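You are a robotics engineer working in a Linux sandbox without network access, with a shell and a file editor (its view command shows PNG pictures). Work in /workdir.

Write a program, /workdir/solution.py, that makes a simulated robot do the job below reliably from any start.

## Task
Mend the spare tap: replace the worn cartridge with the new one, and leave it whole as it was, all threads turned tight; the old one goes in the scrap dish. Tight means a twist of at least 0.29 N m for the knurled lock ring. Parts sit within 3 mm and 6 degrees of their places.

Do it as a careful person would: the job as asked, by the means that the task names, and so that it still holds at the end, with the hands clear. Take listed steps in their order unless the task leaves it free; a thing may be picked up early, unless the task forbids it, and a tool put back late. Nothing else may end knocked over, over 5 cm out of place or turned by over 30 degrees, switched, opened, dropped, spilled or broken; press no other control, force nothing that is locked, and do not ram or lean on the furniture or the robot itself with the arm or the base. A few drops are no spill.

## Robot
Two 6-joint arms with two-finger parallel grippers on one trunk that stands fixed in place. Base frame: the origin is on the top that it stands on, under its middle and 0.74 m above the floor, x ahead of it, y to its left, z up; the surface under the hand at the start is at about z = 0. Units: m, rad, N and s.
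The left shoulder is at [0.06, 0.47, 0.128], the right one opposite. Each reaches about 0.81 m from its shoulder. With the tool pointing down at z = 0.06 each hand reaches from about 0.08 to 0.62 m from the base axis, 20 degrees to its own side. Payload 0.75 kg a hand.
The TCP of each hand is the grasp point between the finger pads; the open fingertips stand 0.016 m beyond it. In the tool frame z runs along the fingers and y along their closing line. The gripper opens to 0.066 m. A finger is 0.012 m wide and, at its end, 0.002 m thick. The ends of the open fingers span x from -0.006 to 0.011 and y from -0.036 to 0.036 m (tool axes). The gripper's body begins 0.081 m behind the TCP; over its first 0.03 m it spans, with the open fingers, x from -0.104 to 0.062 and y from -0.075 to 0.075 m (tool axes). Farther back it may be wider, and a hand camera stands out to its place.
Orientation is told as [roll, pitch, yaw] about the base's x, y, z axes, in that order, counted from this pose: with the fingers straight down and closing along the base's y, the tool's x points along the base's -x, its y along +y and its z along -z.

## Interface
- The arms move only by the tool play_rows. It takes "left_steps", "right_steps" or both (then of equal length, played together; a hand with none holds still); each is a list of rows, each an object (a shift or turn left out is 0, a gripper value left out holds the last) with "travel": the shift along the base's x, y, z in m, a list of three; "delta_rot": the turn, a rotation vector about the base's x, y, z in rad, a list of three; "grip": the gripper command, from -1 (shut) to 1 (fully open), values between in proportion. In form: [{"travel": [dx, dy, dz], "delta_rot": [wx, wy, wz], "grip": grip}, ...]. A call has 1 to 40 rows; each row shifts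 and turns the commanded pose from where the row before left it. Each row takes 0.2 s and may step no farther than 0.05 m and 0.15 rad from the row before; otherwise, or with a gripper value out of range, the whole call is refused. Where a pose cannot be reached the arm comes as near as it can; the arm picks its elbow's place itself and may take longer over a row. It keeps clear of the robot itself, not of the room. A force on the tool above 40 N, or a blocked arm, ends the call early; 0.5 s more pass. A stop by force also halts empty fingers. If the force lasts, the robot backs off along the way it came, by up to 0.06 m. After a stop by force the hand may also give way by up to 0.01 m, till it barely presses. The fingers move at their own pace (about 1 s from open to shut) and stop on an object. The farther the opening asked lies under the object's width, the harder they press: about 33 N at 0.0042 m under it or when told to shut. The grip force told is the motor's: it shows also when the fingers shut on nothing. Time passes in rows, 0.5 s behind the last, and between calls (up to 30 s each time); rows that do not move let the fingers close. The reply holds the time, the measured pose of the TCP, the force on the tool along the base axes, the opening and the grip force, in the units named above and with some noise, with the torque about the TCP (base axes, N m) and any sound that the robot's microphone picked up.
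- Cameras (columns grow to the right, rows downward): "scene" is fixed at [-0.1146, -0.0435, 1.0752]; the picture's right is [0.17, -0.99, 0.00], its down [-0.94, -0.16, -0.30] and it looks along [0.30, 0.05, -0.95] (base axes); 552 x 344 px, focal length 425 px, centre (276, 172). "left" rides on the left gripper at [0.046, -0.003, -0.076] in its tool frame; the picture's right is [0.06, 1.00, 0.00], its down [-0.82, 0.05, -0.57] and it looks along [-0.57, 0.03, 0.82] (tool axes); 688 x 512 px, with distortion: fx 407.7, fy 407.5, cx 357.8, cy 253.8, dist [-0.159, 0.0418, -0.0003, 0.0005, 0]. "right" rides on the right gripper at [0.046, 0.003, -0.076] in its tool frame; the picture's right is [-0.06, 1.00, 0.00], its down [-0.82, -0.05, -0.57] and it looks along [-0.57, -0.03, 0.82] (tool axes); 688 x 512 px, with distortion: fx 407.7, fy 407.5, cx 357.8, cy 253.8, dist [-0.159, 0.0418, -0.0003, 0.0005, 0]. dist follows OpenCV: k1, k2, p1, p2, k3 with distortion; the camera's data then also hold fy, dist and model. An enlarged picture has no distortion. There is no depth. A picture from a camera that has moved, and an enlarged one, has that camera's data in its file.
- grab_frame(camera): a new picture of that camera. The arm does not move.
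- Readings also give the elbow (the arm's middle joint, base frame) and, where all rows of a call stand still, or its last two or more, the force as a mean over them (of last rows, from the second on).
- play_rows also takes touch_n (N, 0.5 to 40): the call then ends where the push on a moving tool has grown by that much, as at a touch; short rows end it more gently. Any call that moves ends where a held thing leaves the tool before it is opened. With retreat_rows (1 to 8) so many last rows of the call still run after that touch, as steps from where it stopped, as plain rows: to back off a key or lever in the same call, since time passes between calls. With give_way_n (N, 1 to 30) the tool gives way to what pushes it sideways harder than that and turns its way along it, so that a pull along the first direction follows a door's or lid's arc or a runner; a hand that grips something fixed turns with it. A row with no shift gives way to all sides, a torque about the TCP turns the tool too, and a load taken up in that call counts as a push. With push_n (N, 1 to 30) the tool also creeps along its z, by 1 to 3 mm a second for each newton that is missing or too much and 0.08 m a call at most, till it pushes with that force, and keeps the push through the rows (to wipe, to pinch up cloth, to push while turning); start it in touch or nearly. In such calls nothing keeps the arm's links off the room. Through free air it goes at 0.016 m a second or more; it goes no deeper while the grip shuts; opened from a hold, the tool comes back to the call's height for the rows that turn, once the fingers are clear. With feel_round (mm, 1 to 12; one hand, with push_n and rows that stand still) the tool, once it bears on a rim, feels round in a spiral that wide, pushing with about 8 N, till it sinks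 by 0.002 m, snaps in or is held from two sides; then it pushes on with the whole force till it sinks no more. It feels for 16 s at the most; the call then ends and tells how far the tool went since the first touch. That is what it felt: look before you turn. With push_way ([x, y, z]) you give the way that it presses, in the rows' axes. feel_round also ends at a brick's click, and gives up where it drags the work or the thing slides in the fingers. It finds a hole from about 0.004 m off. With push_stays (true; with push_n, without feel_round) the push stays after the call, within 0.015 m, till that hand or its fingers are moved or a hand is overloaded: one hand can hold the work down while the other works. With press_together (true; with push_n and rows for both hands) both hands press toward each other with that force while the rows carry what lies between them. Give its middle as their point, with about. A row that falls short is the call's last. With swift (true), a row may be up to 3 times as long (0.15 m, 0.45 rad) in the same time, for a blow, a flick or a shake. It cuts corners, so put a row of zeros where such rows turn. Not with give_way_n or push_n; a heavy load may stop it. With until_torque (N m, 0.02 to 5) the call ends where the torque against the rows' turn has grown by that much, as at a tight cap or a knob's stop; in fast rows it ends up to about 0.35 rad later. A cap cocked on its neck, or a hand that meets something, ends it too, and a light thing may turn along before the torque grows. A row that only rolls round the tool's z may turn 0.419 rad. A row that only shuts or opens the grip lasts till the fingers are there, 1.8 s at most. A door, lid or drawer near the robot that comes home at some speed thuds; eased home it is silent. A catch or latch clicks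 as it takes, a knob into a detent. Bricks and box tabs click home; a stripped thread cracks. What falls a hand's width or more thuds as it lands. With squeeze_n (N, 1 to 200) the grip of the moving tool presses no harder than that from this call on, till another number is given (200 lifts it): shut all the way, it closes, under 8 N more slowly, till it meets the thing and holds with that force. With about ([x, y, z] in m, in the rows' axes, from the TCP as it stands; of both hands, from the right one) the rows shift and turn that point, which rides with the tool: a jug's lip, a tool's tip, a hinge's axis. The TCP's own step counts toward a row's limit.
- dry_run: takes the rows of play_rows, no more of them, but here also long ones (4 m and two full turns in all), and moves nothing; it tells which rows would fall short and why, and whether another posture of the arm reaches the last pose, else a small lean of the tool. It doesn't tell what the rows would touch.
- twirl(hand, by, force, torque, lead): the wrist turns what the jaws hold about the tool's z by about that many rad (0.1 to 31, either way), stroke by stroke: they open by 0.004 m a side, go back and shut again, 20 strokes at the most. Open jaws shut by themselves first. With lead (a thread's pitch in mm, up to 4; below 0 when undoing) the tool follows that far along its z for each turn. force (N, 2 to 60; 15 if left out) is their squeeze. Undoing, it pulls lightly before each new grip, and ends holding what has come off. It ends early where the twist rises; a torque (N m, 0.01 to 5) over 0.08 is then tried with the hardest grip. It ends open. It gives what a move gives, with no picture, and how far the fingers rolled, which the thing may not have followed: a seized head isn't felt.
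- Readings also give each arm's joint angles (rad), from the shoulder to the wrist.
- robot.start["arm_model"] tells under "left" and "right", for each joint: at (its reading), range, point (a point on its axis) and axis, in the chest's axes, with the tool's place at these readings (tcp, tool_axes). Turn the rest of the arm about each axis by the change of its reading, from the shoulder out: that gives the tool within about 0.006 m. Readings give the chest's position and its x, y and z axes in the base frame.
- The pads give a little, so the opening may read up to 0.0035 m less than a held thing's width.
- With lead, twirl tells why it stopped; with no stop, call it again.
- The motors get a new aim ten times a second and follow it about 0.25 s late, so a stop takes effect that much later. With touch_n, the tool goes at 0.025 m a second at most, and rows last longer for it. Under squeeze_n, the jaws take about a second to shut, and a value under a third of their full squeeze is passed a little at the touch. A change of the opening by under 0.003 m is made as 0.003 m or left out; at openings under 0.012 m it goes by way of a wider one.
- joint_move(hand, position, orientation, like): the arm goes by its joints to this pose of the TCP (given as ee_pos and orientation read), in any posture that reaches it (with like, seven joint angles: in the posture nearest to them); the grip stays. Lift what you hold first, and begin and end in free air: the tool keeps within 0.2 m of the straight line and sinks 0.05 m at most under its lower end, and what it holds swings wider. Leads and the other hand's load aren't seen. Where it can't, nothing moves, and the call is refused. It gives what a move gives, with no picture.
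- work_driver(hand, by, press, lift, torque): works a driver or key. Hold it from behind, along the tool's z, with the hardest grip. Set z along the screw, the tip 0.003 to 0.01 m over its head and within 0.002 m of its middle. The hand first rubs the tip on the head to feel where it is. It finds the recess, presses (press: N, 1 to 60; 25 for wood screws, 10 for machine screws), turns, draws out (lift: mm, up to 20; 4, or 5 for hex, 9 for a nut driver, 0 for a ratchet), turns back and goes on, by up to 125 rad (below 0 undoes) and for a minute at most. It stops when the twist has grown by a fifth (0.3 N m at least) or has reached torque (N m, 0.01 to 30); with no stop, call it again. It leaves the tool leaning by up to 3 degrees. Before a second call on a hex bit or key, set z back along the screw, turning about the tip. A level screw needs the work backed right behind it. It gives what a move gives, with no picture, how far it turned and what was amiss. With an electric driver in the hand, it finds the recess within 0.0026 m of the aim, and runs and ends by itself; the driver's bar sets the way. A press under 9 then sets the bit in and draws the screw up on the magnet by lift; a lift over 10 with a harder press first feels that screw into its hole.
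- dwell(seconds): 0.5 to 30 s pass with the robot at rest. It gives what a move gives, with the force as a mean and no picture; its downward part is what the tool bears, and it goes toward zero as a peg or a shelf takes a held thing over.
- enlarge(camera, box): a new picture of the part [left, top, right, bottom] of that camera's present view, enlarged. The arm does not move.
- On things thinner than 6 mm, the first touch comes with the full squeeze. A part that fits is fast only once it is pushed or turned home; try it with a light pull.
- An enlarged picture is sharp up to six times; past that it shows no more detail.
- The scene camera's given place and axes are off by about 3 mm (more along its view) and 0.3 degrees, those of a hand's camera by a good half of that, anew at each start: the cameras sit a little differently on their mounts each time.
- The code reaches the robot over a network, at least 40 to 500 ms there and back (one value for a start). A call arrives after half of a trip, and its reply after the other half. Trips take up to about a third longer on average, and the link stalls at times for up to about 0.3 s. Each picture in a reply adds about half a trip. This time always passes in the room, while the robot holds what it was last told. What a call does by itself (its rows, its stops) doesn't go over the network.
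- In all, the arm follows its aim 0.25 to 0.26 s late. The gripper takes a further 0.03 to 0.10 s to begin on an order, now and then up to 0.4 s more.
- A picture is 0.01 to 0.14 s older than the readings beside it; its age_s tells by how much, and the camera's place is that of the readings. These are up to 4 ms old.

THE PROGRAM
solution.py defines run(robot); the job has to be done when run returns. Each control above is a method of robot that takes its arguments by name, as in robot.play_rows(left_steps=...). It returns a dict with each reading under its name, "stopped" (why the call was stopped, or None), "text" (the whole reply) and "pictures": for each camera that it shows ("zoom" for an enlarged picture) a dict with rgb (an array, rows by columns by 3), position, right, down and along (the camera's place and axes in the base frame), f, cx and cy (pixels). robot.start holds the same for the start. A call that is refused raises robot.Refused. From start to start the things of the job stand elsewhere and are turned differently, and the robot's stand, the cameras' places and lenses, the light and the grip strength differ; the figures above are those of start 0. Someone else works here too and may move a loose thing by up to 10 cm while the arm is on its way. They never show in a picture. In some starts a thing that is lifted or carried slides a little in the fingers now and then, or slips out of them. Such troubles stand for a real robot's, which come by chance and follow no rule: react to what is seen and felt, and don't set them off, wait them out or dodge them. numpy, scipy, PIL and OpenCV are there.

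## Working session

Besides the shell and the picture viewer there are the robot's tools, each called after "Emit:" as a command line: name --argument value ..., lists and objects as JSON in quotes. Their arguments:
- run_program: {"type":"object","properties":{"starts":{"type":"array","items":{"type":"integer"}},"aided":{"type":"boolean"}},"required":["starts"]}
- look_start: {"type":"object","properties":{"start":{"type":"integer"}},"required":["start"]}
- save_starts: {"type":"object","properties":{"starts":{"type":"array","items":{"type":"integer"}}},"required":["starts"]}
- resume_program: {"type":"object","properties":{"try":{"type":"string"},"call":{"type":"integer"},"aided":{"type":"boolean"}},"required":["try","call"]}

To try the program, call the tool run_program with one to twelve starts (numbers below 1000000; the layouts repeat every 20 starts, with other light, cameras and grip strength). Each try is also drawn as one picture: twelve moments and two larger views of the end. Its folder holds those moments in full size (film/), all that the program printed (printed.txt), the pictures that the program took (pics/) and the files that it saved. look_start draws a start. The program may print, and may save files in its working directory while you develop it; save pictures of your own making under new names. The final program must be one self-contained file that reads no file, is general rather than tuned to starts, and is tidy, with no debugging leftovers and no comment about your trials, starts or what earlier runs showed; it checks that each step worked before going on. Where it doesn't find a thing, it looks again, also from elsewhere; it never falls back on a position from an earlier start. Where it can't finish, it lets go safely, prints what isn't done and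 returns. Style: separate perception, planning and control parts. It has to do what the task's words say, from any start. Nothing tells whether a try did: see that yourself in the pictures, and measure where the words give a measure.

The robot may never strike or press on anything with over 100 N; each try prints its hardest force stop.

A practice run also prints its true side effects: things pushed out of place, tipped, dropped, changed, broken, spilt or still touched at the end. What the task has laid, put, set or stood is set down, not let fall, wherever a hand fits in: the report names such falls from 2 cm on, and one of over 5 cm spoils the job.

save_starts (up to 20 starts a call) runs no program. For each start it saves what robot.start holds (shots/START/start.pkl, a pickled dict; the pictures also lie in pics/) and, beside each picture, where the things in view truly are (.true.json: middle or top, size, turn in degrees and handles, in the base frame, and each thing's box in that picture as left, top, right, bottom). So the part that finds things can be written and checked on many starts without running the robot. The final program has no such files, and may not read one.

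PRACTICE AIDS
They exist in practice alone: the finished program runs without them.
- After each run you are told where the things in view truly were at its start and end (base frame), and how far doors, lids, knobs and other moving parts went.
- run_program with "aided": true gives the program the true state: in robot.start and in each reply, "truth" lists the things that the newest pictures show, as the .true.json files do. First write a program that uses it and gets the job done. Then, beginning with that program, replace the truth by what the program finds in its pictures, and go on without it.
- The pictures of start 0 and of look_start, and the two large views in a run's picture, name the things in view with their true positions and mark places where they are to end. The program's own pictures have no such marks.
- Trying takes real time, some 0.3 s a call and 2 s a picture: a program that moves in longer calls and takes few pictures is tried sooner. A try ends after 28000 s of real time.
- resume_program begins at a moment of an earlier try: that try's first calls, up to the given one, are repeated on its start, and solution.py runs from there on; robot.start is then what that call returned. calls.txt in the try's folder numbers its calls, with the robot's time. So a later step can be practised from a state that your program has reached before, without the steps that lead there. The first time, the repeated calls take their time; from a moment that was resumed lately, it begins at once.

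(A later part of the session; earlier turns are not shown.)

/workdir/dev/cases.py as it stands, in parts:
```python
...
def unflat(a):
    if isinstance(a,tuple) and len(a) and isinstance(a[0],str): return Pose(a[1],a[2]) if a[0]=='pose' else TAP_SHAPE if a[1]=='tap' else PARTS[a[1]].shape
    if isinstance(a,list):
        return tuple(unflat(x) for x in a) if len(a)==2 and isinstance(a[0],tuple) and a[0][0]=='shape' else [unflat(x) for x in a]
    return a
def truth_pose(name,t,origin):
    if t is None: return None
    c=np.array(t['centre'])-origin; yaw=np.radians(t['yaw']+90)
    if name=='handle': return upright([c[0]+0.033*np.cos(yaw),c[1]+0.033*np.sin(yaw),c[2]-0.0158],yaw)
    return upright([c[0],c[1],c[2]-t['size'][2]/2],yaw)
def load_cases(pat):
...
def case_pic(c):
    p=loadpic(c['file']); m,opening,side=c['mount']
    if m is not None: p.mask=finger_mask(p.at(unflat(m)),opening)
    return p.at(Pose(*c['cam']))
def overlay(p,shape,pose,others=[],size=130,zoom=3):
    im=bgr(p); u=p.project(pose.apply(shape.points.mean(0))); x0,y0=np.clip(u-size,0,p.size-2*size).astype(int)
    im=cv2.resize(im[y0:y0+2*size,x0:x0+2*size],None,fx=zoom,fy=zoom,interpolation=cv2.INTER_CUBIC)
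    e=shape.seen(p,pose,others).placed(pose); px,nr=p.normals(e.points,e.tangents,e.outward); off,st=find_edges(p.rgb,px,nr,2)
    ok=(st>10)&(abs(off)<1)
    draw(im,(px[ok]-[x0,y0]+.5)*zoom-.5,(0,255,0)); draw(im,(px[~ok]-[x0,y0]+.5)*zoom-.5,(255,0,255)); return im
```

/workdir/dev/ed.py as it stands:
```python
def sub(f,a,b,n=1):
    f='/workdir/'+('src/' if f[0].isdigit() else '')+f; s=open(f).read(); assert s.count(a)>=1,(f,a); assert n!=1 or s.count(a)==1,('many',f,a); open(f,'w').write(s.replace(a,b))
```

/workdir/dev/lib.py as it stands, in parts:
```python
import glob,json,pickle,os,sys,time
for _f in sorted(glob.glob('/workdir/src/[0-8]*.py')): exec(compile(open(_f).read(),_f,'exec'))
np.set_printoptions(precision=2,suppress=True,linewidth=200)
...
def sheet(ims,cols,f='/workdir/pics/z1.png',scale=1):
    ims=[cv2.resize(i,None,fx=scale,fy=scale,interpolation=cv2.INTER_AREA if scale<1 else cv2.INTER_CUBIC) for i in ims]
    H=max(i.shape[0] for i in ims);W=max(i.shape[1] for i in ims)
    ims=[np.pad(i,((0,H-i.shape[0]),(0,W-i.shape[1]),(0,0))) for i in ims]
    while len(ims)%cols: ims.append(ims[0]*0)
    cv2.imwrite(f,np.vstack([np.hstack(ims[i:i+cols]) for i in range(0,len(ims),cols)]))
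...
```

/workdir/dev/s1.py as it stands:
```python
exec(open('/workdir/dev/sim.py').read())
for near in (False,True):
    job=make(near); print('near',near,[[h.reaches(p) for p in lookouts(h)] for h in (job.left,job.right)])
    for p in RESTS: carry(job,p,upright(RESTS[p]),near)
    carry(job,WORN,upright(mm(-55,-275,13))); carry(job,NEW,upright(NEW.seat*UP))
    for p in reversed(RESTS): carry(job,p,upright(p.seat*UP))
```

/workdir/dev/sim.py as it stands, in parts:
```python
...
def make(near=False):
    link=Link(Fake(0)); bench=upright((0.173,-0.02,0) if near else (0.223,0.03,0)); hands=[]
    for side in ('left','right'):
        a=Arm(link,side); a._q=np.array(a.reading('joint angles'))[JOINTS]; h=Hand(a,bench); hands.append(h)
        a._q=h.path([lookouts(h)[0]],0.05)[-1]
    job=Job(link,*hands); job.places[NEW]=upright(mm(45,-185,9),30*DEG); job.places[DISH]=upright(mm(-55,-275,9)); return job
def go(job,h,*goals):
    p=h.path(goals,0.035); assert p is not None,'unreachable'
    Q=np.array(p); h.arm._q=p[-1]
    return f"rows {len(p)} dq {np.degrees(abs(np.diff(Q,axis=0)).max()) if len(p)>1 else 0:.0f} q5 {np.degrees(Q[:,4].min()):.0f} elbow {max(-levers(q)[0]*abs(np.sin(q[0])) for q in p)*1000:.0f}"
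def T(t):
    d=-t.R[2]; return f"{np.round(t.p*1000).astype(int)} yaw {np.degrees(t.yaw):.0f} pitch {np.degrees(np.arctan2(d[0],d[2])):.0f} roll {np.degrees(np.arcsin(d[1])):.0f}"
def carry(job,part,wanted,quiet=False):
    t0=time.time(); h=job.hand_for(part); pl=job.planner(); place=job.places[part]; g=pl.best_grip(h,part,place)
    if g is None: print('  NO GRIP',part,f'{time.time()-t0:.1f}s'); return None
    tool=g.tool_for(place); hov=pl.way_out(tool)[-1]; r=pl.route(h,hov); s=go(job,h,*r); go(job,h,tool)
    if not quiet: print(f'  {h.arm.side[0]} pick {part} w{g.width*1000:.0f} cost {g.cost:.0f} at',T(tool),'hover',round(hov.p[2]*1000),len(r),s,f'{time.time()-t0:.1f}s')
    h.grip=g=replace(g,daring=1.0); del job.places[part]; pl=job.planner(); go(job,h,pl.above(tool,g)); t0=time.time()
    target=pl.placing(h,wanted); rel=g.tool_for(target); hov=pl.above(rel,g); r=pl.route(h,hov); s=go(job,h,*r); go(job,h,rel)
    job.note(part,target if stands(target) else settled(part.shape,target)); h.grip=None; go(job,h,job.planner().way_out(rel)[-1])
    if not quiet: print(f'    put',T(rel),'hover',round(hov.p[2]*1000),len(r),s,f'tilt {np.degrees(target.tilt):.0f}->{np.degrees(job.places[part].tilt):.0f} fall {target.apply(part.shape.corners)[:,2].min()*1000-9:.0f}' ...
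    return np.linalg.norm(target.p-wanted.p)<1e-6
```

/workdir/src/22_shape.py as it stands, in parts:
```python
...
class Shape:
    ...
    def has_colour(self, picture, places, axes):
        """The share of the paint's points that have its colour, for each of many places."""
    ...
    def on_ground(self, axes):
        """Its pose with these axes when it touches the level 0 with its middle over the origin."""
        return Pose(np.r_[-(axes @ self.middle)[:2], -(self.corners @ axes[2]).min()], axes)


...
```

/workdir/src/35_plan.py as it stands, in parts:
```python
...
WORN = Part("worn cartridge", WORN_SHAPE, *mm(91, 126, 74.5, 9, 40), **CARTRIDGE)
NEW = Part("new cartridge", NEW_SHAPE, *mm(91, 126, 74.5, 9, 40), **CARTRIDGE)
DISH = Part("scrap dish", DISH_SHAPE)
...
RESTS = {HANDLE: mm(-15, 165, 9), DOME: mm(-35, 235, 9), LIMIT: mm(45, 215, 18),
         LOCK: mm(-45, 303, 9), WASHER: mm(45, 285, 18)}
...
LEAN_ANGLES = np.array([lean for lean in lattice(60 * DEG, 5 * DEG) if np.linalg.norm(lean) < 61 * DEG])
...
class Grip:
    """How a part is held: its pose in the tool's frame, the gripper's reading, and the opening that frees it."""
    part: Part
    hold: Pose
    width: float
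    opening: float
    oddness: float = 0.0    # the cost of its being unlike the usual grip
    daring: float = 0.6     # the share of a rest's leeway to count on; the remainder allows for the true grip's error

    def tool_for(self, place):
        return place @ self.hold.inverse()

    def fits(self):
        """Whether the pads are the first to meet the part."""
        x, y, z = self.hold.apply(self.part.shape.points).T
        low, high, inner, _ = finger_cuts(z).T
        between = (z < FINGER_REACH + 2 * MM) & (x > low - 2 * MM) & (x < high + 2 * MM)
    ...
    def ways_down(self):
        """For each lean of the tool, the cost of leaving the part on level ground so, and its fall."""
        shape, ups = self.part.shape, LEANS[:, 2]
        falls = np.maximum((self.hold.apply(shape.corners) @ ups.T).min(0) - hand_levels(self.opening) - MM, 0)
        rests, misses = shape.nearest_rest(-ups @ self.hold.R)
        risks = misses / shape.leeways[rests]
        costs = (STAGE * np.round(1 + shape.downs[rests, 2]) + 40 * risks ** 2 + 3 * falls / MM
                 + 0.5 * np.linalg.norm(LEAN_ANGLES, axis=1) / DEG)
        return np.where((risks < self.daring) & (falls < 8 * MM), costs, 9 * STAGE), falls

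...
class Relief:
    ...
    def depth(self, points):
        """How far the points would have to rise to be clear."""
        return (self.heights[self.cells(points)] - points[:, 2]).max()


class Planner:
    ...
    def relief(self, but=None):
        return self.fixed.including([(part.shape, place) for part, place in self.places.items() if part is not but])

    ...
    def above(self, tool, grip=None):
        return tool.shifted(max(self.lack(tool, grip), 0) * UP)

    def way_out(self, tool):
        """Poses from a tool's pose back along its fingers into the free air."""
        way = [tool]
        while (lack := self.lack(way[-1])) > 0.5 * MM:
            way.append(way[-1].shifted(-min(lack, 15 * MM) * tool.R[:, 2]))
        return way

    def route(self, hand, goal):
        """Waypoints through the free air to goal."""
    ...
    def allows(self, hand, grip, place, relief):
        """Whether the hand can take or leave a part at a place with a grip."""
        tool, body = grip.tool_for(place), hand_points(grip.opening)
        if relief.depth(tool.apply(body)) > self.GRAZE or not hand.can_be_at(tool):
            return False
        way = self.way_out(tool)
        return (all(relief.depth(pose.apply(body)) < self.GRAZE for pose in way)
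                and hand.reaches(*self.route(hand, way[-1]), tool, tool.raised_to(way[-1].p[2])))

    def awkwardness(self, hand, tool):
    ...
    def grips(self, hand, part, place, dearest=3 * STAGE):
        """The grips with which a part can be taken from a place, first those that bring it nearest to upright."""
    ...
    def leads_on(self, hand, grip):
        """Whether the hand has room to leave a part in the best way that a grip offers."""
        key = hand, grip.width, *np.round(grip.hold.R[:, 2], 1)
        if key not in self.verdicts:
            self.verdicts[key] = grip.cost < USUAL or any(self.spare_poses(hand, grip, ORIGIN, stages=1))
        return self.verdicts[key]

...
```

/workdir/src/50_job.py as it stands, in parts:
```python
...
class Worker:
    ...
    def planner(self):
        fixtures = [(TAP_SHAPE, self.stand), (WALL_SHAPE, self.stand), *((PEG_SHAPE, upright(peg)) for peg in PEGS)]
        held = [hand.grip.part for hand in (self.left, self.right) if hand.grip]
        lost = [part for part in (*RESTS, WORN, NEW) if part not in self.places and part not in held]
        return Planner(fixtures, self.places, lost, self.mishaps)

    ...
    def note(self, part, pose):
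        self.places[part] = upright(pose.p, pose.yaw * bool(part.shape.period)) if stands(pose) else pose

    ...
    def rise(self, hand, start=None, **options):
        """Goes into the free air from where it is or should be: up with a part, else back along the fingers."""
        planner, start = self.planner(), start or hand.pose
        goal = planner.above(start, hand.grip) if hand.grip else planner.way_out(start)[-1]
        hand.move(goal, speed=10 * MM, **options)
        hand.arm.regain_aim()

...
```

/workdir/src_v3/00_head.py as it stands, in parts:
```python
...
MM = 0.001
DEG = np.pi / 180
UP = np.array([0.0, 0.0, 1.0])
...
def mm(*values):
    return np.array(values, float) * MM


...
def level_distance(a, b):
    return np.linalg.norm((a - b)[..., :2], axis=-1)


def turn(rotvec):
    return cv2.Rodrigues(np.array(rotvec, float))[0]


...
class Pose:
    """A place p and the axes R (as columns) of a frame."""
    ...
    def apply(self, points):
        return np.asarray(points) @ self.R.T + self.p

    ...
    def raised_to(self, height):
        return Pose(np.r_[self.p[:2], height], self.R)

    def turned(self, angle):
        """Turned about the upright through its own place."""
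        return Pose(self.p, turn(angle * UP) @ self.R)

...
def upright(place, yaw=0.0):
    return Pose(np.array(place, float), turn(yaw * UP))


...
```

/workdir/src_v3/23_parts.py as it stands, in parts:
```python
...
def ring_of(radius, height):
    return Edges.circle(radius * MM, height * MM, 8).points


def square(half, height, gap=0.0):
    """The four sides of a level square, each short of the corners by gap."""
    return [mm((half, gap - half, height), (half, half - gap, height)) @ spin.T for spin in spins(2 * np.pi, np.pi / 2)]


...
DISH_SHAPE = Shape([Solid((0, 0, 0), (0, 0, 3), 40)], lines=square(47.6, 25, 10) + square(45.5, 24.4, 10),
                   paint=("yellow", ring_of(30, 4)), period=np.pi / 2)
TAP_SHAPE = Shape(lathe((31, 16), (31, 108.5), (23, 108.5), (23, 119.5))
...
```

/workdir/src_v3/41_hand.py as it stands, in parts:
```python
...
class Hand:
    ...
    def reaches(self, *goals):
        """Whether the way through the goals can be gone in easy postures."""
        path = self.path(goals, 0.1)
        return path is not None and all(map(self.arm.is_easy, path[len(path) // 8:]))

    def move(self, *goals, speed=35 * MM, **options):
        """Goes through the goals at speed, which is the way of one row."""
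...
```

```bash
cd /workdir && python3 - <<'E'
exec(open('dev/ed.py').read())
sub('35_plan.py','''                 + 0.5 * np.linalg.norm(LEAN_ANGLES, axis=1) / DEG)''','''                 + ((LEAN_ANGLES / (10 * DEG)) ** 2).sum(1))''')
E
cat > /tmp/g.py <<'E'
exec(open('/workdir/dev/sim.py').read())
job=make(); part=NEW
for p in RESTS: job.places[p]=upright(RESTS[p])
dish=mm(32,-281,9); job.places[DISH]=upright(dish); job.places[WORN]=upright(dish+mm(0,0,4))
pose=part.shape.on_ground(turn(np.arctan2(-38,-64)*UP)@Rotation.align_vectors([-UP],[part.shape.downs[1]])[0].as_matrix()); pose=pose if pose.R[0,2]<0 else pose.turned(np.pi); pose=Pose(mm(24,-198,27),pose.R)
job.note(part,pose); pl=job.planner(); h=job.right
for g in itertools.islice(pl.grips(h,part,pose),12): print(g.width,g.opening,round(g.cost),T(g.tool_for(pose)),pl.leads_on(h,g))
E
OMP_NUM_THREADS=1 python3 /tmp/g.py
```

```text
0.009000000000000001 0.022000000000000002 235 [ -32 -231   36] yaw 31 pitch -0 roll -0 True
0.009000000000000001 0.022000000000000002 236 [ -34 -232   36] yaw 31 pitch 10 roll -0 True
0.009000000000000001 0.022000000000000002 236 [ -31 -231   36] yaw 31 pitch -10 roll -0 True
0.009000000000000001 0.022000000000000002 239 [ -35 -233   35] yaw 31 pitch 20 roll -0 True
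```

```bash
cd /workdir && export OMP_NUM_THREADS=1; (for p in handle lock washer new; do timeout 280 python3 dev/s3.py $p 20; done > /tmp/a.txt 2>&1 &); (for p in dome limit worn; do timeout 280 python3 dev/s3.py $p 20; done > /tmp/b.txt 2>&1); sleep 45; cat /tmp/a.txt /tmp/b.txt | awk '{k=$1; if ($0 ~ / ok /) {n[k]++; s[k]=s[k]" "$(NF-1)} else print} END {for (k in n) print k, n[k], s[k]}' | cut -c1-220; pgrep -f s3.py
```

```text
handle 9  [-53. 234.   9.] [0. 0. 1.] yaw 150 LOOP 5 53s
handle 15 near [-83. 310.   9.] [0. 0. 1.] yaw -149 FAIL unreachable[25, 24, 13][ 46.02 -27.62 160.42  71.75  48.5   90.38][-77 248  93] yaw 87 pitch -48 roll -21 3 24s
handle 18  [ 26. 141.   9.] [0. 0. 1.] yaw 36 FAIL unreachable[25, 25, 13][ 76.55  22.05 119.14 -17.74  93.77 -65.37][-57 260  41] yaw -133 pitch -43 roll 41 1 5s
lock 3 near [-109.  221.    9.] [0. 0. 1.] yaw 110 FAIL unreachable[25, 25, 13][ 63.44  21.77 115.15   1.97  94.49 152.62][-23 294  41] yaw 100 pitch 48 roll -22 2 26s
  NO GRIP heat limit ring 0.8s
limit 3 near [-76.  63.   9.] [1. 0. 0.] yaw -38 NOGRIP 1 1s
  NO GRIP heat limit ring 1.8s
limit 15 near [-72.  77.   9.] [1. 0. 0.] yaw -164 NOGRIP 1 3s
  NO GRIP heat limit ring 0.6s
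limit 17  [-57. 277.   9.] [1. 0. 0.] yaw 161 NOGRIP 1 1s
  NO GRIP worn cartridge 0.3s
worn 7 near [  26. -141.    9.] [1. 0. 0.] yaw 36 NOGRIP 1 0s
lock 3  2 1 3
limit 17  1 1 2 1 2 2 1 3 1 1 1 1 1 2 2 1 2
worn 19  1 1 3 3 1 3 3 3 2 1 1 1 2 1 1 1 1 1 4
dome 20  2 2 1 2 1 3 3 1 3 3 1 2 1 1 1 3 3 1 3 3
handle 17  2 2 2 2 1 2 3 4 1 1 2 2 1 3 3 3 1
11225
11226
```

```bash
cd /workdir && sed -i "s#glob.glob('/workdir/src/\[0-8\]\*.py')#glob.glob('/workdir/'+os.environ.get('SRC','src')+'/[0-8]*.py')#" dev/lib.py && sed -i 's/h.grip=g=replace(g,daring=1.0); del/h.grip=g=replace(g,daring=1.0) if hasattr(g,"daring") else g; del/' dev/sim.py && sleep 100; tail -n +21 /tmp/a.txt | awk '{k=$1; if ($0 ~ / ok /) {n[k]++; s[k]=s[k]" "$(NF-1)} else print} END {for (k in n) print k, n[k], s[k]}' | cut -c1-220; export OMP_NUM_THREADS=1; for c in "handle 20 9 15" "lock 4 3" "limit 20 3 15 17" "worn 8 7"; do SRC=src_v3 timeout 200 python3 dev/s3.py $c | cut -c1-160; done
```

```text
lock 3 near [-109.  221.    9.] [0. 0. 1.] yaw 110 FAIL unreachable[25, 25, 13][ 63.44  21.77 115.15   1.97  94.49 152.62][-23 294  41] yaw 100 pitch 48 roll -22 2 26s
lock 16  2 1 3 3 1 3 1 1 2 3 1 3 3 4 3 2
  l pick handle w43 cost 233 at [-50 234  36] yaw -175 pitch 20 roll 0 hover 76 1 rows 18 dq 7 q5 69 elbow 46 0.7s
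    put [-24 185  43] yaw 47 pitch -43 roll 41 hover 92 4 rows 48 dq 7 q5 52 elbow 2 tilt 110->107 fall 0 2.5s
  l pick handle w6 cost 98 at [  6 155  36] yaw -33 pitch -0 roll -15 hover 112 2 rows 25 dq 5 q5 69 elbow 6 0.6s
    put [ 10 157  43] yaw -11 pitch 22 roll 54 hover 97 1 rows 16 dq 22 q5 24 elbow 17 tilt 35->0 fall 0 0.6s
  l pick handle w43 cost 0 at [-26 150  31] yaw 164 pitch -0 roll -0 hover 74 2 rows 37 dq 6 q5 47 elbow 26 0.3s
    put [  0   0 174] yaw -20 pitch -0 roll -0 hover 197 4 rows 33 dq 8 q5 63 elbow -50 tilt 0->0 fall 143 0.2s
handle 9  [-53. 234.   9.] [0. 0. 1.] yaw 150 ok 3 6s
  l pick handle w43 cost 240 at [-80 310  36] yaw 171 pitch 20 roll -0 hover 76 1 rows 20 dq 7 q5 69 elbow 80 1.0s
    put [-51 150  42] yaw 180 pitch 15 roll -0 hover 91 1 rows 9 dq 6 q5 68 elbow 8 tilt 175->180 fall 0 26.7s
  l pick handle w43 cost 233 at [-52 153  36] yaw -105 pitch 20 roll -0 hover 76 2 rows 17 dq 9 q5 40 elbow -22 1.9s
    put [-24 185  43] yaw 47 pitch -43 roll 41 hover 92 3 rows 38 dq 9 q5 38 elbow 14 tilt 110->107 fall 0 1.5s
  l pick handle w6 cost 98 at [  6 155  36] yaw -33 pitch -0 roll -15 hover 112 2 rows 25 dq 5 q5 57 elbow 30 0.9s
    put [ 11 154  38] yaw -4 pitch 7 roll 55 hover 96 1 rows 17 dq 21 q5 22 elbow -2 tilt 36->0 fall 0 0.5s
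  l pick handle w43 cost 0 at [-26 150  31] yaw 156 pitch -0 roll -0 hover 74 3 rows 42 dq 8 q5 41 elbow 41 0.3s
    put [  0   0 174] yaw -20 pitch -0 roll -0 hover 197 4 rows 34 dq 8 q5 64 elbow -85 tilt 0->0 fall 143 0.2s
handle 15 near [-83. 310.   9.] [0. 0. 1.] yaw -149 ok 4 35s
  l pick lock ring w50 cost 230 at [-104  222   27] yaw 20 pitch -30 roll -0 hover 73 1 rows 22 dq 9 q5 62 elbow 64 1.0s
    put [ 52 152  32] yaw 150 pitch -20 roll 0 hover 139 1 rows 35 dq 10 q5 55 elbow -30 tilt 170->180 fall -0 18.2s
  l pick lock ring w50 cost 230 at [ 51 152  27] yaw 150 pitch -30 roll -0 hover 73 1 rows 6 dq 3 q5 35 elbow -38 1.0s
    put [-22 306  39] yaw -120 pitch 60 roll -0 hover 88 1 rows 27 dq 5 q5 51 elbow -1 tilt 90->90 fall 0 1.0s
  l pick lock ring w50 cost 40 at [-27 298  44] yaw -120 pitch -10 roll -0 hover 86 2 rows 16 dq 16 q5 59 elbow 64 0.7s
    put [-76 307  33] yaw -120 pitch 60 roll -0 hover 83 2 rows 16 dq 14 q5 58 elbow 84 tilt 20->0 fall 0 0.7s
  l pick lock ring w50 cost 0 at [-80 300  29] yaw 180 pitch -0 roll -0 hover 74 1 rows 20 dq 7 q5 59 elbow 66 1.3s
    put [  0   0 133] yaw -90 pitch -0 roll -0 hover 195 2 rows 19 dq 9 q5 62 elbow 45 tilt 0->0 fall 104 0.2s
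lock 3 near [-109.  221.    9.] [0. 0. 1.] yaw 110 ok 4 26s
  NO GRIP heat limit ring 0.4s
limit 3 near [-76.  63.   9.] [1. 0. 0.] yaw -38 NOGRIP 1 1s
  NO GRIP heat limit ring 0.6s
limit 15 near [-72.  77.   9.] [1. 0. 0.] yaw -164 NOGRIP 1 1s
  NO GRIP heat limit ring 0.3s
limit 17  [-57. 277.   9.] [1. 0. 0.] yaw 161 NOGRIP 1 1s
  NO GRIP worn cartridge 0.2s
worn 7 near [  26. -141.    9.] [1. 0. 0.] yaw 36 NOGRIP 1 1s
```

```bash
cd /workdir && pkill -f s3.py; sleep 1; pkill -f s3.py; sleep 1; pkill -f s3.py; python3 - <<'E'
exec(open('dev/ed.py').read())
sub('35_plan.py','''    daring: float = 0.6     # the share of a rest's leeway to count on; the remainder allows for the true grip's error
''','''    doubt: float = 2.5 * DEG    # how far the part may sit askew to that, as long as the grip is only planned
''')
sub('35_plan.py','np.where((risks < self.daring) & (falls < 8 * MM), costs','np.where((misses + self.doubt < shape.leeways[rests]) & (falls < 8 * MM), costs')
sub('50_job.py','daring=1.0','doubt=0.0')
sub('dev/sim.py','daring=1.0) if hasattr(g,"daring")','doubt=0.0) if hasattr(g,"doubt")')
E
export OMP_NUM_THREADS=1; (timeout 250 python3 dev/s3.py lock 4 3 | cut -c1-160 > /tmp/a.txt &); timeout 250 python3 dev/s3.py handle 20 9 15 18 | cut -c1-160; cat /tmp/a.txt
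```

```text
  l pick handle w43 cost 246 at [-53 229  41] yaw -90 pitch -30 roll 0 hover 153 1 rows 10 dq 10 q5 85 elbow 41 0.5s
    put [-21 164  47] yaw -97 pitch 42 roll 18 hover 96 3 rows 20 dq 10 q5 56 elbow -1 tilt 107->107 fall 0 0.7s
  l pick handle w6 cost 92 at [-63 154  36] yaw -5 pitch 0 roll -15 hover 92 1 rows 23 dq 19 q5 33 elbow 41 0.6s
    put [-63 156  40] yaw 8 pitch -15 roll 55 hover 96 1 rows 15 dq 16 q5 39 elbow 23 tilt 36->0 fall 0 0.6s
  l pick handle w43 cost 0 at [-26 150  31] yaw -20 pitch -0 roll -0 hover 74 2 rows 18 dq 8 q5 50 elbow 24 0.2s
    put [  0   0 174] yaw -20 pitch -0 roll -0 hover 197 4 rows 19 dq 8 q5 65 elbow -55 tilt 0->0 fall 143 0.1s
handle 9  [-53. 234.   9.] [0. 0. 1.] yaw 150 ok 3 4s
  l pick handle w43 cost 246 at [-79 308  41] yaw -29 pitch -30 roll 0 hover 73 1 rows 16 dq 8 q5 79 elbow 64 11.8s
    put [-50 150  46] yaw -0 pitch -25 roll 0 hover 95 1 rows 9 dq 7 q5 74 elbow -31 tilt 175->180 fall 0 24.5s
  l pick handle w43 cost 260 at [-53 153  36] yaw -85 pitch 20 roll 0 hover 76 1 rows 21 dq 6 q5 36 elbow -13 1.1s
    put [-24 185  43] yaw 47 pitch -43 roll 41 hover 92 4 rows 37 dq 9 q5 38 elbow 17 tilt 110->107 fall 0 1.8s
  l pick handle w6 cost 102 at [  6 155  36] yaw -33 pitch -0 roll -15 hover 112 2 rows 25 dq 5 q5 57 elbow 30 2.0s
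    put [ 11 156  40] yaw -8 pitch 15 roll 55 hover 97 1 rows 17 dq 33 q5 16 elbow 5 tilt 36->0 fall 0 0.4s
  l pick handle w43 cost 0 at [-26 150  31] yaw 160 pitch -0 roll -0 hover 74 2 rows 38 dq 9 q5 33 elbow 55 0.3s
    put [  0   0 174] yaw -20 pitch -0 roll -0 hover 197 5 rows 36 dq 8 q5 64 elbow -82 tilt 0->0 fall 143 0.2s
handle 15 near [-83. 310.   9.] [0. 0. 1.] yaw -149 ok 4 49s
  l pick handle w43 cost 264 at [ 27 144  42] yaw -99 pitch 20 roll -0 hover 75 1 rows 11 dq 7 q5 46 elbow 39 0.5s
    put [  3 165  44] yaw 45 pitch -33 roll 48 hover 94 3 rows 36 dq 9 q5 40 elbow 3 tilt 114->107 fall 0 0.9s
  l pick handle w6 cost 88 at [-38 156  36] yaw -7 pitch 10 roll -15 hover 94 1 rows 21 dq 8 q5 50 elbow 29 0.5s
    put [-62 161  44] yaw 8 pitch -15 roll 55 hover 96 2 rows 18 dq 13 q5 38 elbow 27 tilt 34->0 fall 0 0.4s
  l pick handle w43 cost 0 at [-26 150  31] yaw -30 pitch -0 roll -0 hover 74 2 rows 19 dq 7 q5 52 elbow 21 0.2s
    put [  0   0 174] yaw -20 pitch -0 roll -0 hover 197 4 rows 18 dq 8 q5 65 elbow -55 tilt 0->0 fall 143 0.1s
handle 18  [ 26. 141.   9.] [0. 0. 1.] yaw 36 ok 3 3s
  l pick lock ring w50 cost 261 at [-104  222   27] yaw 20 pitch -30 roll -0 hover 73 1 rows 22 dq 9 q5 62 elbow 64 1.1s
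    put [-77 298  29] yaw -30 pitch -25 roll 0 hover 78 1 rows 12 dq 5 q5 63 elbow -13 tilt 175->180 fall 0 8.6s
  l pick lock ring w50 cost 250 at [-76 304  26] yaw 45 pitch -40 roll 0 hover 72 1 rows 16 dq 4 q5 70 elbow 20 7.1s
lock 3 near [-109.  221.    9.] [0. 0. 1.] yaw 110 FAIL unreachable[25, 25, 13][ 63.44  21.77 115.15   1.97  94.49 152.62][-23 294  41] yaw 100 pitch 48 roll -2
```

```bash
cd /workdir && python3 - <<'E'
exec(open('dev/ed.py').read())
sub('35_plan.py','''        way = self.way_out(tool)
        return (all(relief.depth(pose.apply(body)) < self.GRAZE for pose in way)
                and hand.reaches(*self.route(hand, way[-1]), tool, tool.raised_to(way[-1].p[2])))
''','''        way, laden = self.way_out(tool), self.above(tool, grip)
        before, after = (laden, way[-1]) if hand.grip is grip else (way[-1], laden)
        return (all(relief.depth(pose.apply(body)) < self.GRAZE for pose in way)
                and hand.reaches(*self.route(hand, before), tool, after))
''')
E
export OMP_NUM_THREADS=1; (timeout 250 python3 dev/s3.py lock 4 3 | cut -c1-160 > /tmp/a.txt &); timeout 250 python3 dev/s1.py | cut -c1-140; sleep 20; cat /tmp/a.txt
```

```text
near False [[True, True, True, True, True, True], [True, True, True, True, True, True]]
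  l pick handle w43 cost 0 at [  0   0 174] yaw -20 pitch -0 roll -0 hover 200 2 rows 16 dq 14 q5 82 elbow 40 0.5s
    put [-15 165  31] yaw -20 pitch -0 roll -0 hover 80 4 rows 19 dq 9 q5 60 elbow -46 tilt 0->0 fall 0 0.1s
  l pick cover dome w56 cost 0 at [  0   0 145] yaw -90 pitch -0 roll -0 hover 191 3 rows 18 dq 7 q5 63 elbow -56 0.4s
    put [-35 235  45] yaw -90 pitch -0 roll -0 hover 94 2 rows 15 dq 11 q5 62 elbow 20 tilt 0->0 fall 0 0.1s
  l pick heat limit ring w30 cost 0 at [  0   0 152] yaw -90 pitch -0 roll -0 hover 191 2 rows 14 dq 10 q5 61 elbow -6 0.3s
    put [ 45 215  36] yaw -90 pitch -0 roll -0 hover 75 2 rows 14 dq 10 q5 59 elbow -37 tilt 0->0 fall 9 0.1s
  l pick lock ring w50 cost 0 at [  0   0 133] yaw -90 pitch -0 roll -0 hover 191 3 rows 16 dq 9 q5 63 elbow -45 0.3s
    put [-45 303  29] yaw -90 pitch -0 roll -0 hover 78 2 rows 16 dq 11 q5 61 elbow 62 tilt 0->0 fall 0 0.1s
  l pick thrust ring w36 cost 0 at [  0   0 142] yaw -90 pitch -0 roll -0 hover 191 2 rows 15 dq 10 q5 62 elbow 44 0.3s
    put [ 45 285  34] yaw -90 pitch -0 roll -0 hover 74 2 rows 16 dq 10 q5 58 elbow -4 tilt 0->0 fall 9 0.1s
  r pick worn cartridge w9 cost 1 at [  0  -2 165] yaw 90 pitch 10 roll -0 hover 192 1 rows 14 dq 9 q5 79 elbow 17 0.6s
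    put [ -55 -277   87] yaw 90 pitch 10 roll -0 hover 167 2 rows 15 dq 11 q5 69 elbow 66 tilt 0->0 fall 4 0.1s
  r pick new cartridge w9 cost 0 at [  45 -185   84] yaw 120 pitch -0 roll -0 hover 113 1 rows 10 dq 7 q5 60 elbow 22 0.4s
    put [  0   0 166] yaw 90 pitch -0 roll -0 hover 203 3 rows 15 dq 10 q5 83 elbow -88 tilt 0->0 fall 82 0.1s
  l pick thrust ring w36 cost 0 at [ 45 285  34] yaw -90 pitch -0 roll -0 hover 74 1 rows 1 dq 0 q5 58 elbow -4 0.2s
    put [  0   0 142] yaw -90 pitch -0 roll -0 hover 191 2 rows 16 dq 9 q5 61 elbow -9 tilt 0->0 fall 117 0.1s
  l pick lock ring w50 cost 0 at [-45 303  29] yaw -90 pitch -0 roll -0 hover 74 2 rows 16 dq 12 q5 60 elbow 60 0.2s
    put [  0   0 133] yaw -90 pitch -0 roll -0 hover 195 2 rows 17 dq 9 q5 63 elbow 47 tilt 0->0 fall 104 0.1s
  l pick heat limit ring w30 cost 0 at [ 45 215  36] yaw -90 pitch -0 roll -0 hover 74 3 rows 17 dq 11 q5 59 elbow -37 0.2s
    put [  0   0 152] yaw -90 pitch -0 roll -0 hover 192 2 rows 15 dq 9 q5 63 elbow -44 tilt 0->0 fall 125 0.1s
  l pick cover dome w56 cost 0 at [-35 235  45] yaw -90 pitch -0 roll -0 hover 74 2 rows 15 dq 12 q5 58 elbow 10 0.2s
    put [  0   0 145] yaw -90 pitch -0 roll -0 hover 211 2 rows 15 dq 10 q5 66 elbow 4 tilt 0->0 fall 100 0.1s
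  l pick handle w43 cost 0 at [-15 165  31] yaw -20 pitch -0 roll -0 hover 74 3 rows 18 dq 7 q5 59 elbow -49 0.2s
    put [  0   0 174] yaw -20 pitch -0 roll -0 hover 197 4 rows 19 dq 8 q5 65 elbow -52 tilt 0->0 fall 143 0.1s
near True [[True, True, True, True, True, True], [True, True, True, True, True, True]]
  r pick worn cartridge w9 cost 0 at [  0   0 166] yaw 90 pitch -0 roll -0 hover 191 1 rows 14 dq 9 q5 82 elbow 71 0.2s
    put [ -55 -275   88] yaw 90 pitch -0 roll -0 hover 167 2 rows 15 dq 10 q5 80 elbow 106 tilt 0->0 fall 4 0.1s
  r pick new cartridge w9 cost 0 at [  45 -185   84] yaw 120 pitch -0 roll -0 hover 113 1 rows 9 dq 11 q5 66 elbow 56 0.2s
    put [  0   0 166] yaw 90 pitch -0 roll -0 hover 203 3 rows 15 dq 9 q5 80 elbow -32 tilt 0->0 fall 82 0.1s
  l pick thrust ring w36 cost 0 at [ 45 285  34] yaw -90 pitch -0 roll -0 hover 74 1 rows 1 dq 0 q5 58 elbow -4 0.1s
    put [  0   0 142] yaw -90 pitch -0 roll -0 hover 191 2 rows 16 dq 10 q5 61 elbow -16 tilt 0->0 fall 117 0.1s
  l pick lock ring w50 cost 0 at [-45 303  29] yaw -90 pitch -0 roll -0 hover 74 2 rows 16 dq 14 q5 59 elbow 54 0.2s
    put [  0   0 133] yaw -90 pitch -0 roll -0 hover 195 2 rows 17 dq 10 q5 62 elbow 33 tilt 0->0 fall 104 0.1s
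  l pick heat limit ring w30 cost 0 at [ 45 215  36] yaw -90 pitch -0 roll -0 hover 74 3 rows 17 dq 13 q5 59 elbow -52 0.2s
    put [  0   0 152] yaw -90 pitch -0 roll -0 hover 192 2 rows 15 dq 10 q5 64 elbow -63 tilt 0->0 fall 125 0.1s
  l pick cover dome w56 cost 0 at [-35 235  45] yaw -90 pitch -0 roll -0 hover 74 2 rows 15 dq 14 q5 58 elbow -13 0.2s
    put [  0   0 145] yaw -90 pitch -0 roll -0 hover 211 2 rows 15 dq 10 q5 66 elbow -21 tilt 0->0 fall 100 0.2s
  l pick handle w43 cost 0 at [-15 165  31] yaw -20 pitch -0 roll -0 hover 74 3 rows 19 dq 8 q5 60 elbow -76 0.2s
    put [  0   0 174] yaw -20 pitch -0 roll -0 hover 197 4 rows 19 dq 9 q5 66 elbow -81 tilt 0->0 fall 143 0.1s
  l pick lock ring w50 cost 261 at [-104  222   27] yaw 20 pitch -30 roll -0 hover 73 1 rows 22 dq 9 q5 62 elbow 64 1.0s
    put [-77 298  29] yaw -30 pitch -25 roll 0 hover 78 1 rows 12 dq 5 q5 63 elbow -13 tilt 175->180 fall 0 8.1s
  l pick lock ring w50 cost 250 at [-76 304  26] yaw 45 pitch -40 roll 0 hover 72 1 rows 16 dq 4 q5 70 elbow 20 7.0s
lock 3 near [-109.  221.    9.] [0. 0. 1.] yaw 110 FAIL unreachable[25, 25, 13][ 63.44  21.77 115.15   1.97  94.49 152.62][-23 294  41] yaw 100 pitch 48 roll -2
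```

```bash
cd /workdir && python3 - <<'E'
exec(open('dev/ed.py').read())
sub('35_plan.py','''        way, laden = self.way_out(tool), self.above(tool, grip)
        before, after = (laden, way[-1]) if hand.grip is grip else (way[-1], laden)
        return (all(relief.depth(pose.apply(body)) < self.GRAZE for pose in way)
                and hand.reaches(*self.route(hand, before), tool, after))
''','''        way = self.way_out(tool)
        return (all(relief.depth(pose.apply(body)) < self.GRAZE for pose in way)
                and hand.reaches(*self.route(hand, way[-1]), tool, tool.raised_to(way[-1].p[2])))
''')
sub('50_job.py','''        goal = planner.above(start, hand.grip) if hand.grip else planner.way_out(start)[-1]
        hand.move(goal, speed=10 * MM, **options)
''','''        way = [planner.above(start, hand.grip)] if hand.grip else planner.way_out(start)
        hand.move(next(filter(hand.can_be_at, reversed(way)), way[-1]), speed=10 * MM, **options)
''')
sub('dev/sim.py','go(job,h,job.planner().way_out(rel)[-1])','way=job.planner().way_out(rel); go(job,h,next(filter(h.can_be_at,reversed(way)),way[-1]))')
E
export OMP_NUM_THREADS=1; (timeout 250 python3 dev/s3.py lock 4 3 | cut -c1-160 > /tmp/a.txt &); timeout 250 python3 dev/s1.py | grep -v "pitch -0 roll -0" | cut -c1-140; sleep 25; cat /tmp/a.txt; grep -n "near\|NEW\|lookouts" /dev/null; grep -A14 "== 0 " runs/044_start506/notes.txt | cut -c1-150
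```

```text
near False [[True, True, True, True, True, True], [True, True, True, True, True, True]]
near True [[True, True, True, True, True, True], [True, True, True, True, True, True]]
  l pick lock ring w50 cost 261 at [-104  222   27] yaw 20 pitch -30 roll -0 hover 73 1 rows 22 dq 9 q5 62 elbow 64 1.0s
    put [-77 298  29] yaw -30 pitch -25 roll 0 hover 78 1 rows 12 dq 5 q5 63 elbow -13 tilt 175->180 fall 0 8.5s
  l pick lock ring w50 cost 250 at [-76 304  26] yaw 45 pitch -40 roll 0 hover 72 1 rows 16 dq 4 q5 70 elbow 20 6.7s
    put [-23 294  41] yaw 100 pitch 48 roll -22 hover 90 3 rows 27 dq 11 q5 60 elbow 67 tilt 92->90 fall 0 3.3s
  l pick lock ring w50 cost 37 at [-27 307  41] yaw 101 pitch -50 roll -7 hover 92 2 rows 19 dq 17 q5 61 elbow 78 1.5s
    put [ 51 152  32] yaw -30 pitch 30 roll -0 hover 140 1 rows 31 dq 5 q5 48 elbow 63 tilt 10->0 fall 0 0.5s
  l pick lock ring w50 cost 0 at [ 55 150  29] yaw -90 pitch -0 roll -0 hover 76 2 rows 18 dq 14 q5 35 elbow -37 0.2s
    put [  0   0 133] yaw -90 pitch -0 roll -0 hover 195 2 rows 12 dq 9 q5 78 elbow -100 tilt 0->0 fall 104 0.1s
lock 3 near [-109.  221.    9.] [0. 0. 1.] yaw 110 ok 4 27s
== 0 find the new cartridge and the dish (call 2, t 5)
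  look 4 r at [  25 -325  193] 254 0.98 inn [ 4.7 -1.1  2. ] st [ 0.4  1.5 -0.2]
    standing new cartridge 0.87 100 [  45.4 -183.     7.6] err [ 0.4  2.  -1.9] 2.9
    standing scrap dish 0.50 100 [  12.8 -292.     7.2] err [ -2.2 -14.   -2.3] 0.2
  look 6 r at [  -2 -221  210] 225 0.97 inn [-2.3 -0.1  0.4] st [ 0.3  1.3 -0.1]
    standing scrap dish 0.48 38 [   4.5 -276.6    9.9] err [-10.5   1.4   0.4] 3.0
  look 8 r at [   0 -219  210] 226 0.98 inn [ 0.3 -0.2 -0.2] st [ 0.4  1.2 -0.1]
    fallen scrap dish 0.55 42 [  15.2 -270.7    8.3] err [ 0.2  7.3 -1.2] -1.9
  look 10 r at [ -29 -270  171] 195 0.99 inn [ 0.  -0.8 -0. ] st [ 0.4  1.3 -0.1]
    fallen scrap dish 0.96 109 [  15.2 -278.3    8.3] err [ 0.2 -0.3 -1.2] -0.2 2s
  look 12 r at [ -50 -170  200] 171 1.01 inn [-0.6  0.4  0.2] st [ 0.2  1.1 -0.1]
    fallen scrap dish 0.96 109 [  15.2 -278.3    8.3] err [ 0.2 -0.3 -1.2] -0.2 1s
  look 14 r at [  21 -325  190] 233 0.99 inn [ 0.3 -0.5 -0.1] st [ 0.5  1.5 -0.1]
    fallen scrap dish 0.82 209 [  15.1 -278.5    8.7] err [ 0.1 -0.5 -0.8] -0.2 2s
== 1 find the tap (call 14, t 28)
```

```bash
cd /workdir && python3 - <<'E'
exec(open('/workdir/dev/cases.py').read())
ims=[]
for c in load_cases('044_start506'):
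    if c['part']=='scrap dish' and c['n']<14 and c['kind']!='find_near':
        p=case_pic(c); ims.append(overlay(p,DISH_SHAPE,unflat(c['found']),size=200,zoom=2)); print(c['n'],c['kind'],c['share'])
sheet(ims[:4],2,scale=0.6)
E
```

```text
4 find_standing 0.5
6 find_standing 0.4787234042553192
8 find_fallen 0.5480769230769231
10 find_fallen 0.955719557195572
12 find_fallen 0.955719557195572
```

View /workdir/pics/z1.png

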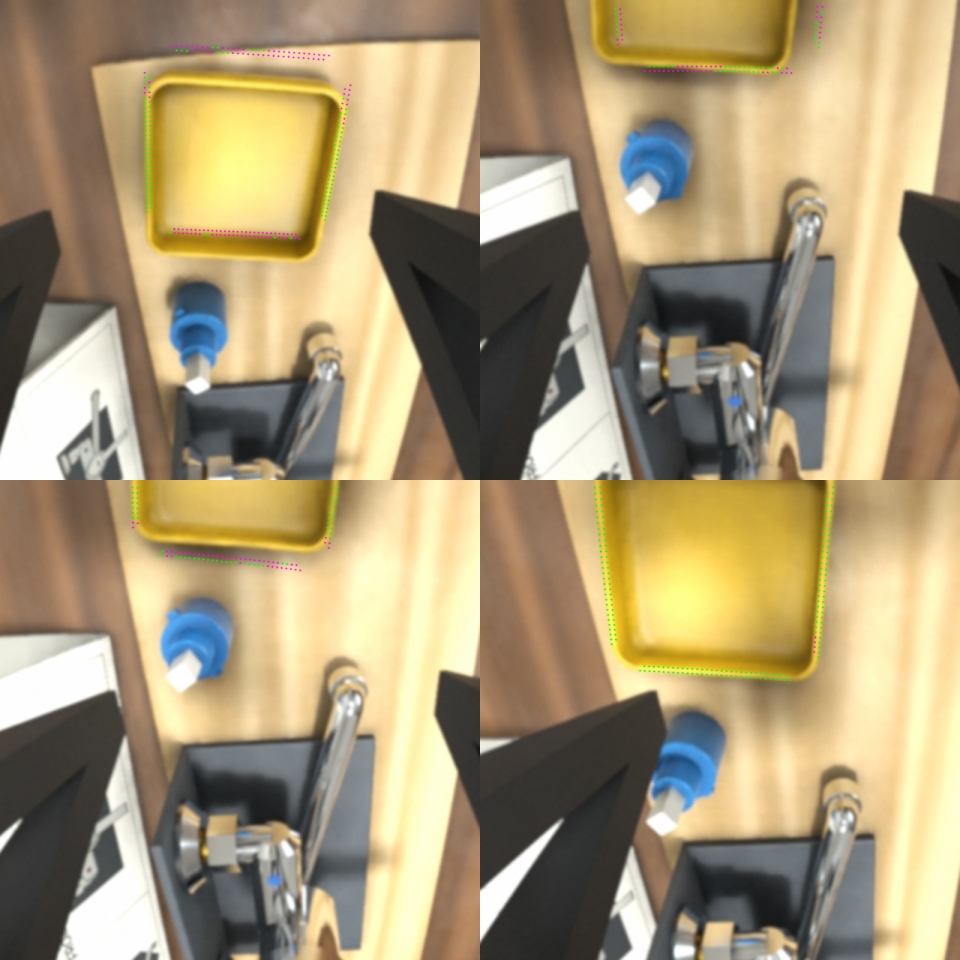

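```bash
cd /workdir && grep -n "yellow" -B3 -A12 src/20_camera.py | head -70; cat > /tmp/h.py <<'E'
exec(open('/workdir/dev/cases.py').read())
import copy
res=collections.defaultdict(list)
paints={'floor':ring_of(30,4),'wall':np.vstack([np.linspace(a,b,3) for a,b in square(43,15,15)]),'both':np.vstack([ring_of(30,4),*[np.linspace(a,b,3) for a,b in square(43,15,15)]])}
for c in load_cases('04[234]'):
    if c['part']=='scrap dish' and c['kind']=='find_standing' and c['n']<=4 and c['truth']:
        p=case_pic(c); t=truth_pose(c['part'],c['truth'],c['origin']); row=[]
        for k,v in paints.items():
            s=copy.copy(DISH_SHAPE); s.paint=('yellow',v); row.append(s.has_colour(p,t.p[None],t.R)[0]); 
        print(c['run'],np.round(row,2),round(c['share'],2),end=' | ')
E
OMP_NUM_THREADS=1 python3 /tmp/h.py
```

```text
69-    def colour(self, name):
70-        """How strongly each pixel has the named colour; from 1 on it clearly has it."""
71-        r, g, b = self.rgb.transpose(2, 0, 1)
72:        if name == "yellow":
73-            return (np.minimum(r, 1.25 * g) - b) / (r + 10) / 0.55
74-        if name == "grey":
75-            return 2 - abs(r - b) / (r + 10) / 0.3
76-        return {"red": r - g - 0.8 * abs(g - b), "blue": b - r, "olive": 4 * (g - b)}[name] / 25
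77-
78-    @remembered
79-    def dots(self, colour):
80-        """Middles of the small round blobs of a colour."""
81-        strength = self.colour(colour)
82-        count, labels, stats, _ = cv2.connectedComponentsWithStats((strength > 1).astype(np.uint8))
83-        dots = []
84-        for label in range(1, count):
042_start202 [0.8  1.   0.92] 0.58 | 042_start300 [0.83 1.   0.93] 0.8 | 042_start301 [0.62 1.   0.85] 0.89 | 042_start305 [0.83 1.   0.93] 0.91 | 042_start306 [0.75 1.   0.9 ] 1.0 | 042_start309 [1. 1. 1.] 1.0 | 042_start311 [0.8  1.   0.93] 1.0 | 042_start313 [0.71 1.   0.88] 0.99 | 042_start314 [0.83 1.   0.94] 1.0 | 042_start317 [0.71 1.   0.88] 1.0 | 042_start318 [0.83 1.   0.94] 0.99 | 042_start322 [0.83 1.   0.93] 0.8 | 043_start1 [0.62 1.   0.85] 0.98 | 043_start11 [0.8  1.   0.93] 0.91 | 043_start202 [0.8  1.   0.92] 0.94 | 043_start313 [0.71 1.   0.88] 0.99 | 043_start317 [0.71 1.   0.88] 1.0 | 043_start40 [1. 1. 1.] 0.99 | 043_start401 [0.62 1.   0.85] 0.89 | 043_start406 [0.38 1.   0.75] 1.0 | 043_start411 [0.8  1.   0.93] 0.81 | 043_start414 [0.71 1.   0.88] 0.98 | 043_start423 [0.71 1.   0.88] 0.94 | 043_start427 [0.83 1.   0.94] 0.77 | 044_start411 [0.8  1.   0.93] 0.9 | 044_start500 [0.83 1.   0.93] 0.98 | 044_start501 [0.62 1.   0.85] 0.99 | 044_start503 [0.83 1.   0.94] 1.0 | 044_start506 [0.12 1.   0.65] 0.5 | 044_start509 [0.83 1.   0.93] 1.0 | 044_start511 [0.67 1.   0.87] 1.0 | 044_start513 [0.83 1.   0.94] 1.0 | 044_start514 [0.83 1.   0.94] 0.7 | 044_start516 [0.62 1.   0.83] 1.0 | 044_start517 [0.71 1.   0.88] 0.85 | 044_start518 [1. 1. 1.] 0.78 | 
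```

```bash
cd /workdir && python3 - <<'E'
exec(open('dev/ed.py').read())
sub('23_parts.py','paint=("yellow", ring_of(30, 4)), period','paint=("yellow", np.vstack(square(43, 15, 20))), period')
E
cat > /tmp/h.py <<'E'
exec(open('/workdir/dev/cases.py').read())
out=[]
for c in load_cases(sys.argv[1]):
    if c['part']=='scrap dish' and c['kind'] in('find_standing','find_near') and c['truth']:
        p=case_pic(c); t=truth_pose(c['part'],c['truth'],c['origin']); a=unflat(c['args'])
        s=globals()[c['kind']](p,DISH_SHAPE,*a); old=unflat(c['found'])
        e=level_distance(s.pose.p,t.p)*1000 if s.pose else -1; e0=level_distance(old.p,t.p)*1000 if old else -1
        out.append((s.share,c['share'],e,e0))
        if s.share<0.7 or e>4 or abs(s.share-c['share'])>0.1: print(c['run'],c['n'],c['kind'],'new %.2f %.1f'%(s.share,e),'old %.2f %.1f'%(c['share'],e0))
print(len(out),np.mean(out,0))
E
export OMP_NUM_THREADS=1; (python3 /tmp/h.py '04[02]' > /tmp/a.txt &) ; python3 /tmp/h.py '04[34]'; sleep 5; cat /tmp/a.txt
```

```text
043_start1 123 find_near new 0.00 -1.0 old 0.00 -1.0
043_start1 123 find_standing new 0.33 35.7 old 0.33 35.7
043_start11 153 find_near new 0.96 1.4 old 0.61 1.7
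043_start11 165 find_near new 0.65 3.2 old 0.65 3.2
043_start11 166 find_near new 0.62 3.2 old 0.62 3.2
043_start11 179 find_near new 0.00 -1.0 old 0.00 -1.0
043_start11 179 find_standing new 0.00 151.0 old 0.00 -1.0
043_start11 181 find_near new 0.00 -1.0 old 0.00 -1.0
043_start11 181 find_standing new 0.00 -1.0 old 0.00 -1.0
043_start401 121 find_near new 0.00 -1.0 old 0.00 -1.0
043_start401 121 find_standing new 0.20 27.4 old 0.14 47.7
043_start411 135 find_near new 0.72 5.1 old 0.72 5.1
043_start411 158 find_near new 0.64 5.3 old 0.64 5.3
043_start411 169 find_near new 0.67 5.4 old 0.67 5.4
043_start411 180 find_near new 0.68 5.2 old 0.68 5.2
043_start411 191 find_near new 0.70 5.5 old 0.70 5.5
043_start411 196 find_near new 0.84 4.2 old 0.84 4.2
043_start411 202 find_near new 0.66 5.4 old 0.66 5.4
043_start411 246 find_near new 0.70 2.5 old 0.70 2.5
044_start501 141 find_near new 0.00 -1.0 old 0.00 -1.0
044_start501 141 find_standing new 0.49 35.8 old 0.49 35.8
044_start506 4 find_standing new 0.85 0.3 old 0.50 14.2
044_start506 6 find_standing new 0.89 0.5 old 0.48 10.6
044_start511 145 find_near new 0.00 -1.0 old 0.00 -1.0
044_start511 145 find_standing new 0.28 119.5 old 0.15 72.8
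044_start511 146 find_near new 0.00 -1.0 old 0.00 -1.0
044_start511 146 find_standing new 0.28 119.5 old 0.13 58.7
044_start511 150 find_near new 0.00 -1.0 old 0.00 -1.0
044_start511 150 find_standing new 0.28 119.7 old 0.18 72.7
044_start511 161 find_near new 0.93 1.1 old 0.44 7.6
044_start511 161 find_standing new 0.58 19.9 old 0.35 15.2
044_start511 173 find_near new 0.65 2.3 old 0.65 2.3
044_start511 178 find_near new 0.66 4.0 old 0.64 3.9
044_start511 181 find_near new 0.00 -1.0 old 0.00 -1.0
044_start511 181 find_standing new 0.40 92.5 old 0.19 46.4
044_start511 186 find_near new 0.00 -1.0 old 0.00 -1.0
044_start511 186 find_standing new 0.00 -1.0 old 0.00 -1.0
044_start511 201 find_near new 0.00 -1.0 old 0.00 -1.0
044_start511 201 find_standing new 0.43 91.0 old 0.31 120.6
044_start511 209 find_near new 0.00 -1.0 old 0.00 -1.0
044_start511 209 find_standing new 0.44 91.1 old 0.21 67.4
044_start511 218 find_near new 0.00 -1.0 old 0.00 -1.0
044_start511 218 find_standing new 0.40 91.8 old 0.17 71.0
044_start511 224 find_near new 0.00 -1.0 old 0.00 -1.0
044_start511 224 find_standing new 0.43 91.4 old 0.17 48.4
044_start511 233 find_near new 0.00 -1.0 old 0.00 -1.0
044_start511 233 find_standing new 0.38 93.9 old 0.19 69.7
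044_start511 239 find_near new 0.00 -1.0 old 0.00 -1.0
044_start511 239 find_standing new 0.41 91.9 old 0.17 70.5
044_start511 245 find_near new 0.00 -1.0 old 0.00 -1.0
044_start511 245 find_standing new 0.47 90.8 old 0.28 68.4
044_start511 252 find_near new 0.00 -1.0 old 0.00 -1.0
044_start511 252 find_standing new 0.38 90.5 old 0.21 69.5
044_start511 271 find_near new 0.00 -1.0 old 0.00 -1.0
044_start511 271 find_standing new 0.09 122.4 old 0.00 147.2
044_start511 273 find_near new 0.00 -1.0 old 0.00 -1.0
044_start511 273 find_standing new 0.00 -1.0 old 0.00 -1.0
044_start514 4 find_standing new 0.70 0.4 old 0.70 0.4
223 [0.79 0.77 7.97 6.05]
040_start1 123 find_near new 0.00 -1.0 old 0.00 -1.0
040_start1 123 find_standing new 0.39 43.5 old 0.39 43.5
040_start21 122 find_near new 0.00 -1.0 old 0.00 -1.0
040_start21 122 find_standing new 0.27 35.4 old 0.27 35.4
040_start41 122 find_near new 0.00 -1.0 old 0.00 -1.0
040_start41 122 find_standing new 0.40 39.7 old 0.40 39.7
040_start6 4 find_standing new 0.89 0.3 old 0.41 13.1
040_start61 127 find_near new 0.00 -1.0 old 0.00 -1.0
040_start61 127 find_standing new 0.40 39.8 old 0.42 35.8
042_start202 4 find_standing new 0.58 0.9 old 0.58 0.9
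042_start202 6 find_standing new 0.63 3.1 old 0.63 3.1
042_start301 122 find_near new 0.00 -1.0 old 0.00 -1.0
042_start301 122 find_standing new 0.26 31.5 old 0.26 31.5
042_start306 125 find_near new 0.56 3.5 old 0.56 3.5
115 [0.88 0.87 2.34 2.41]
```

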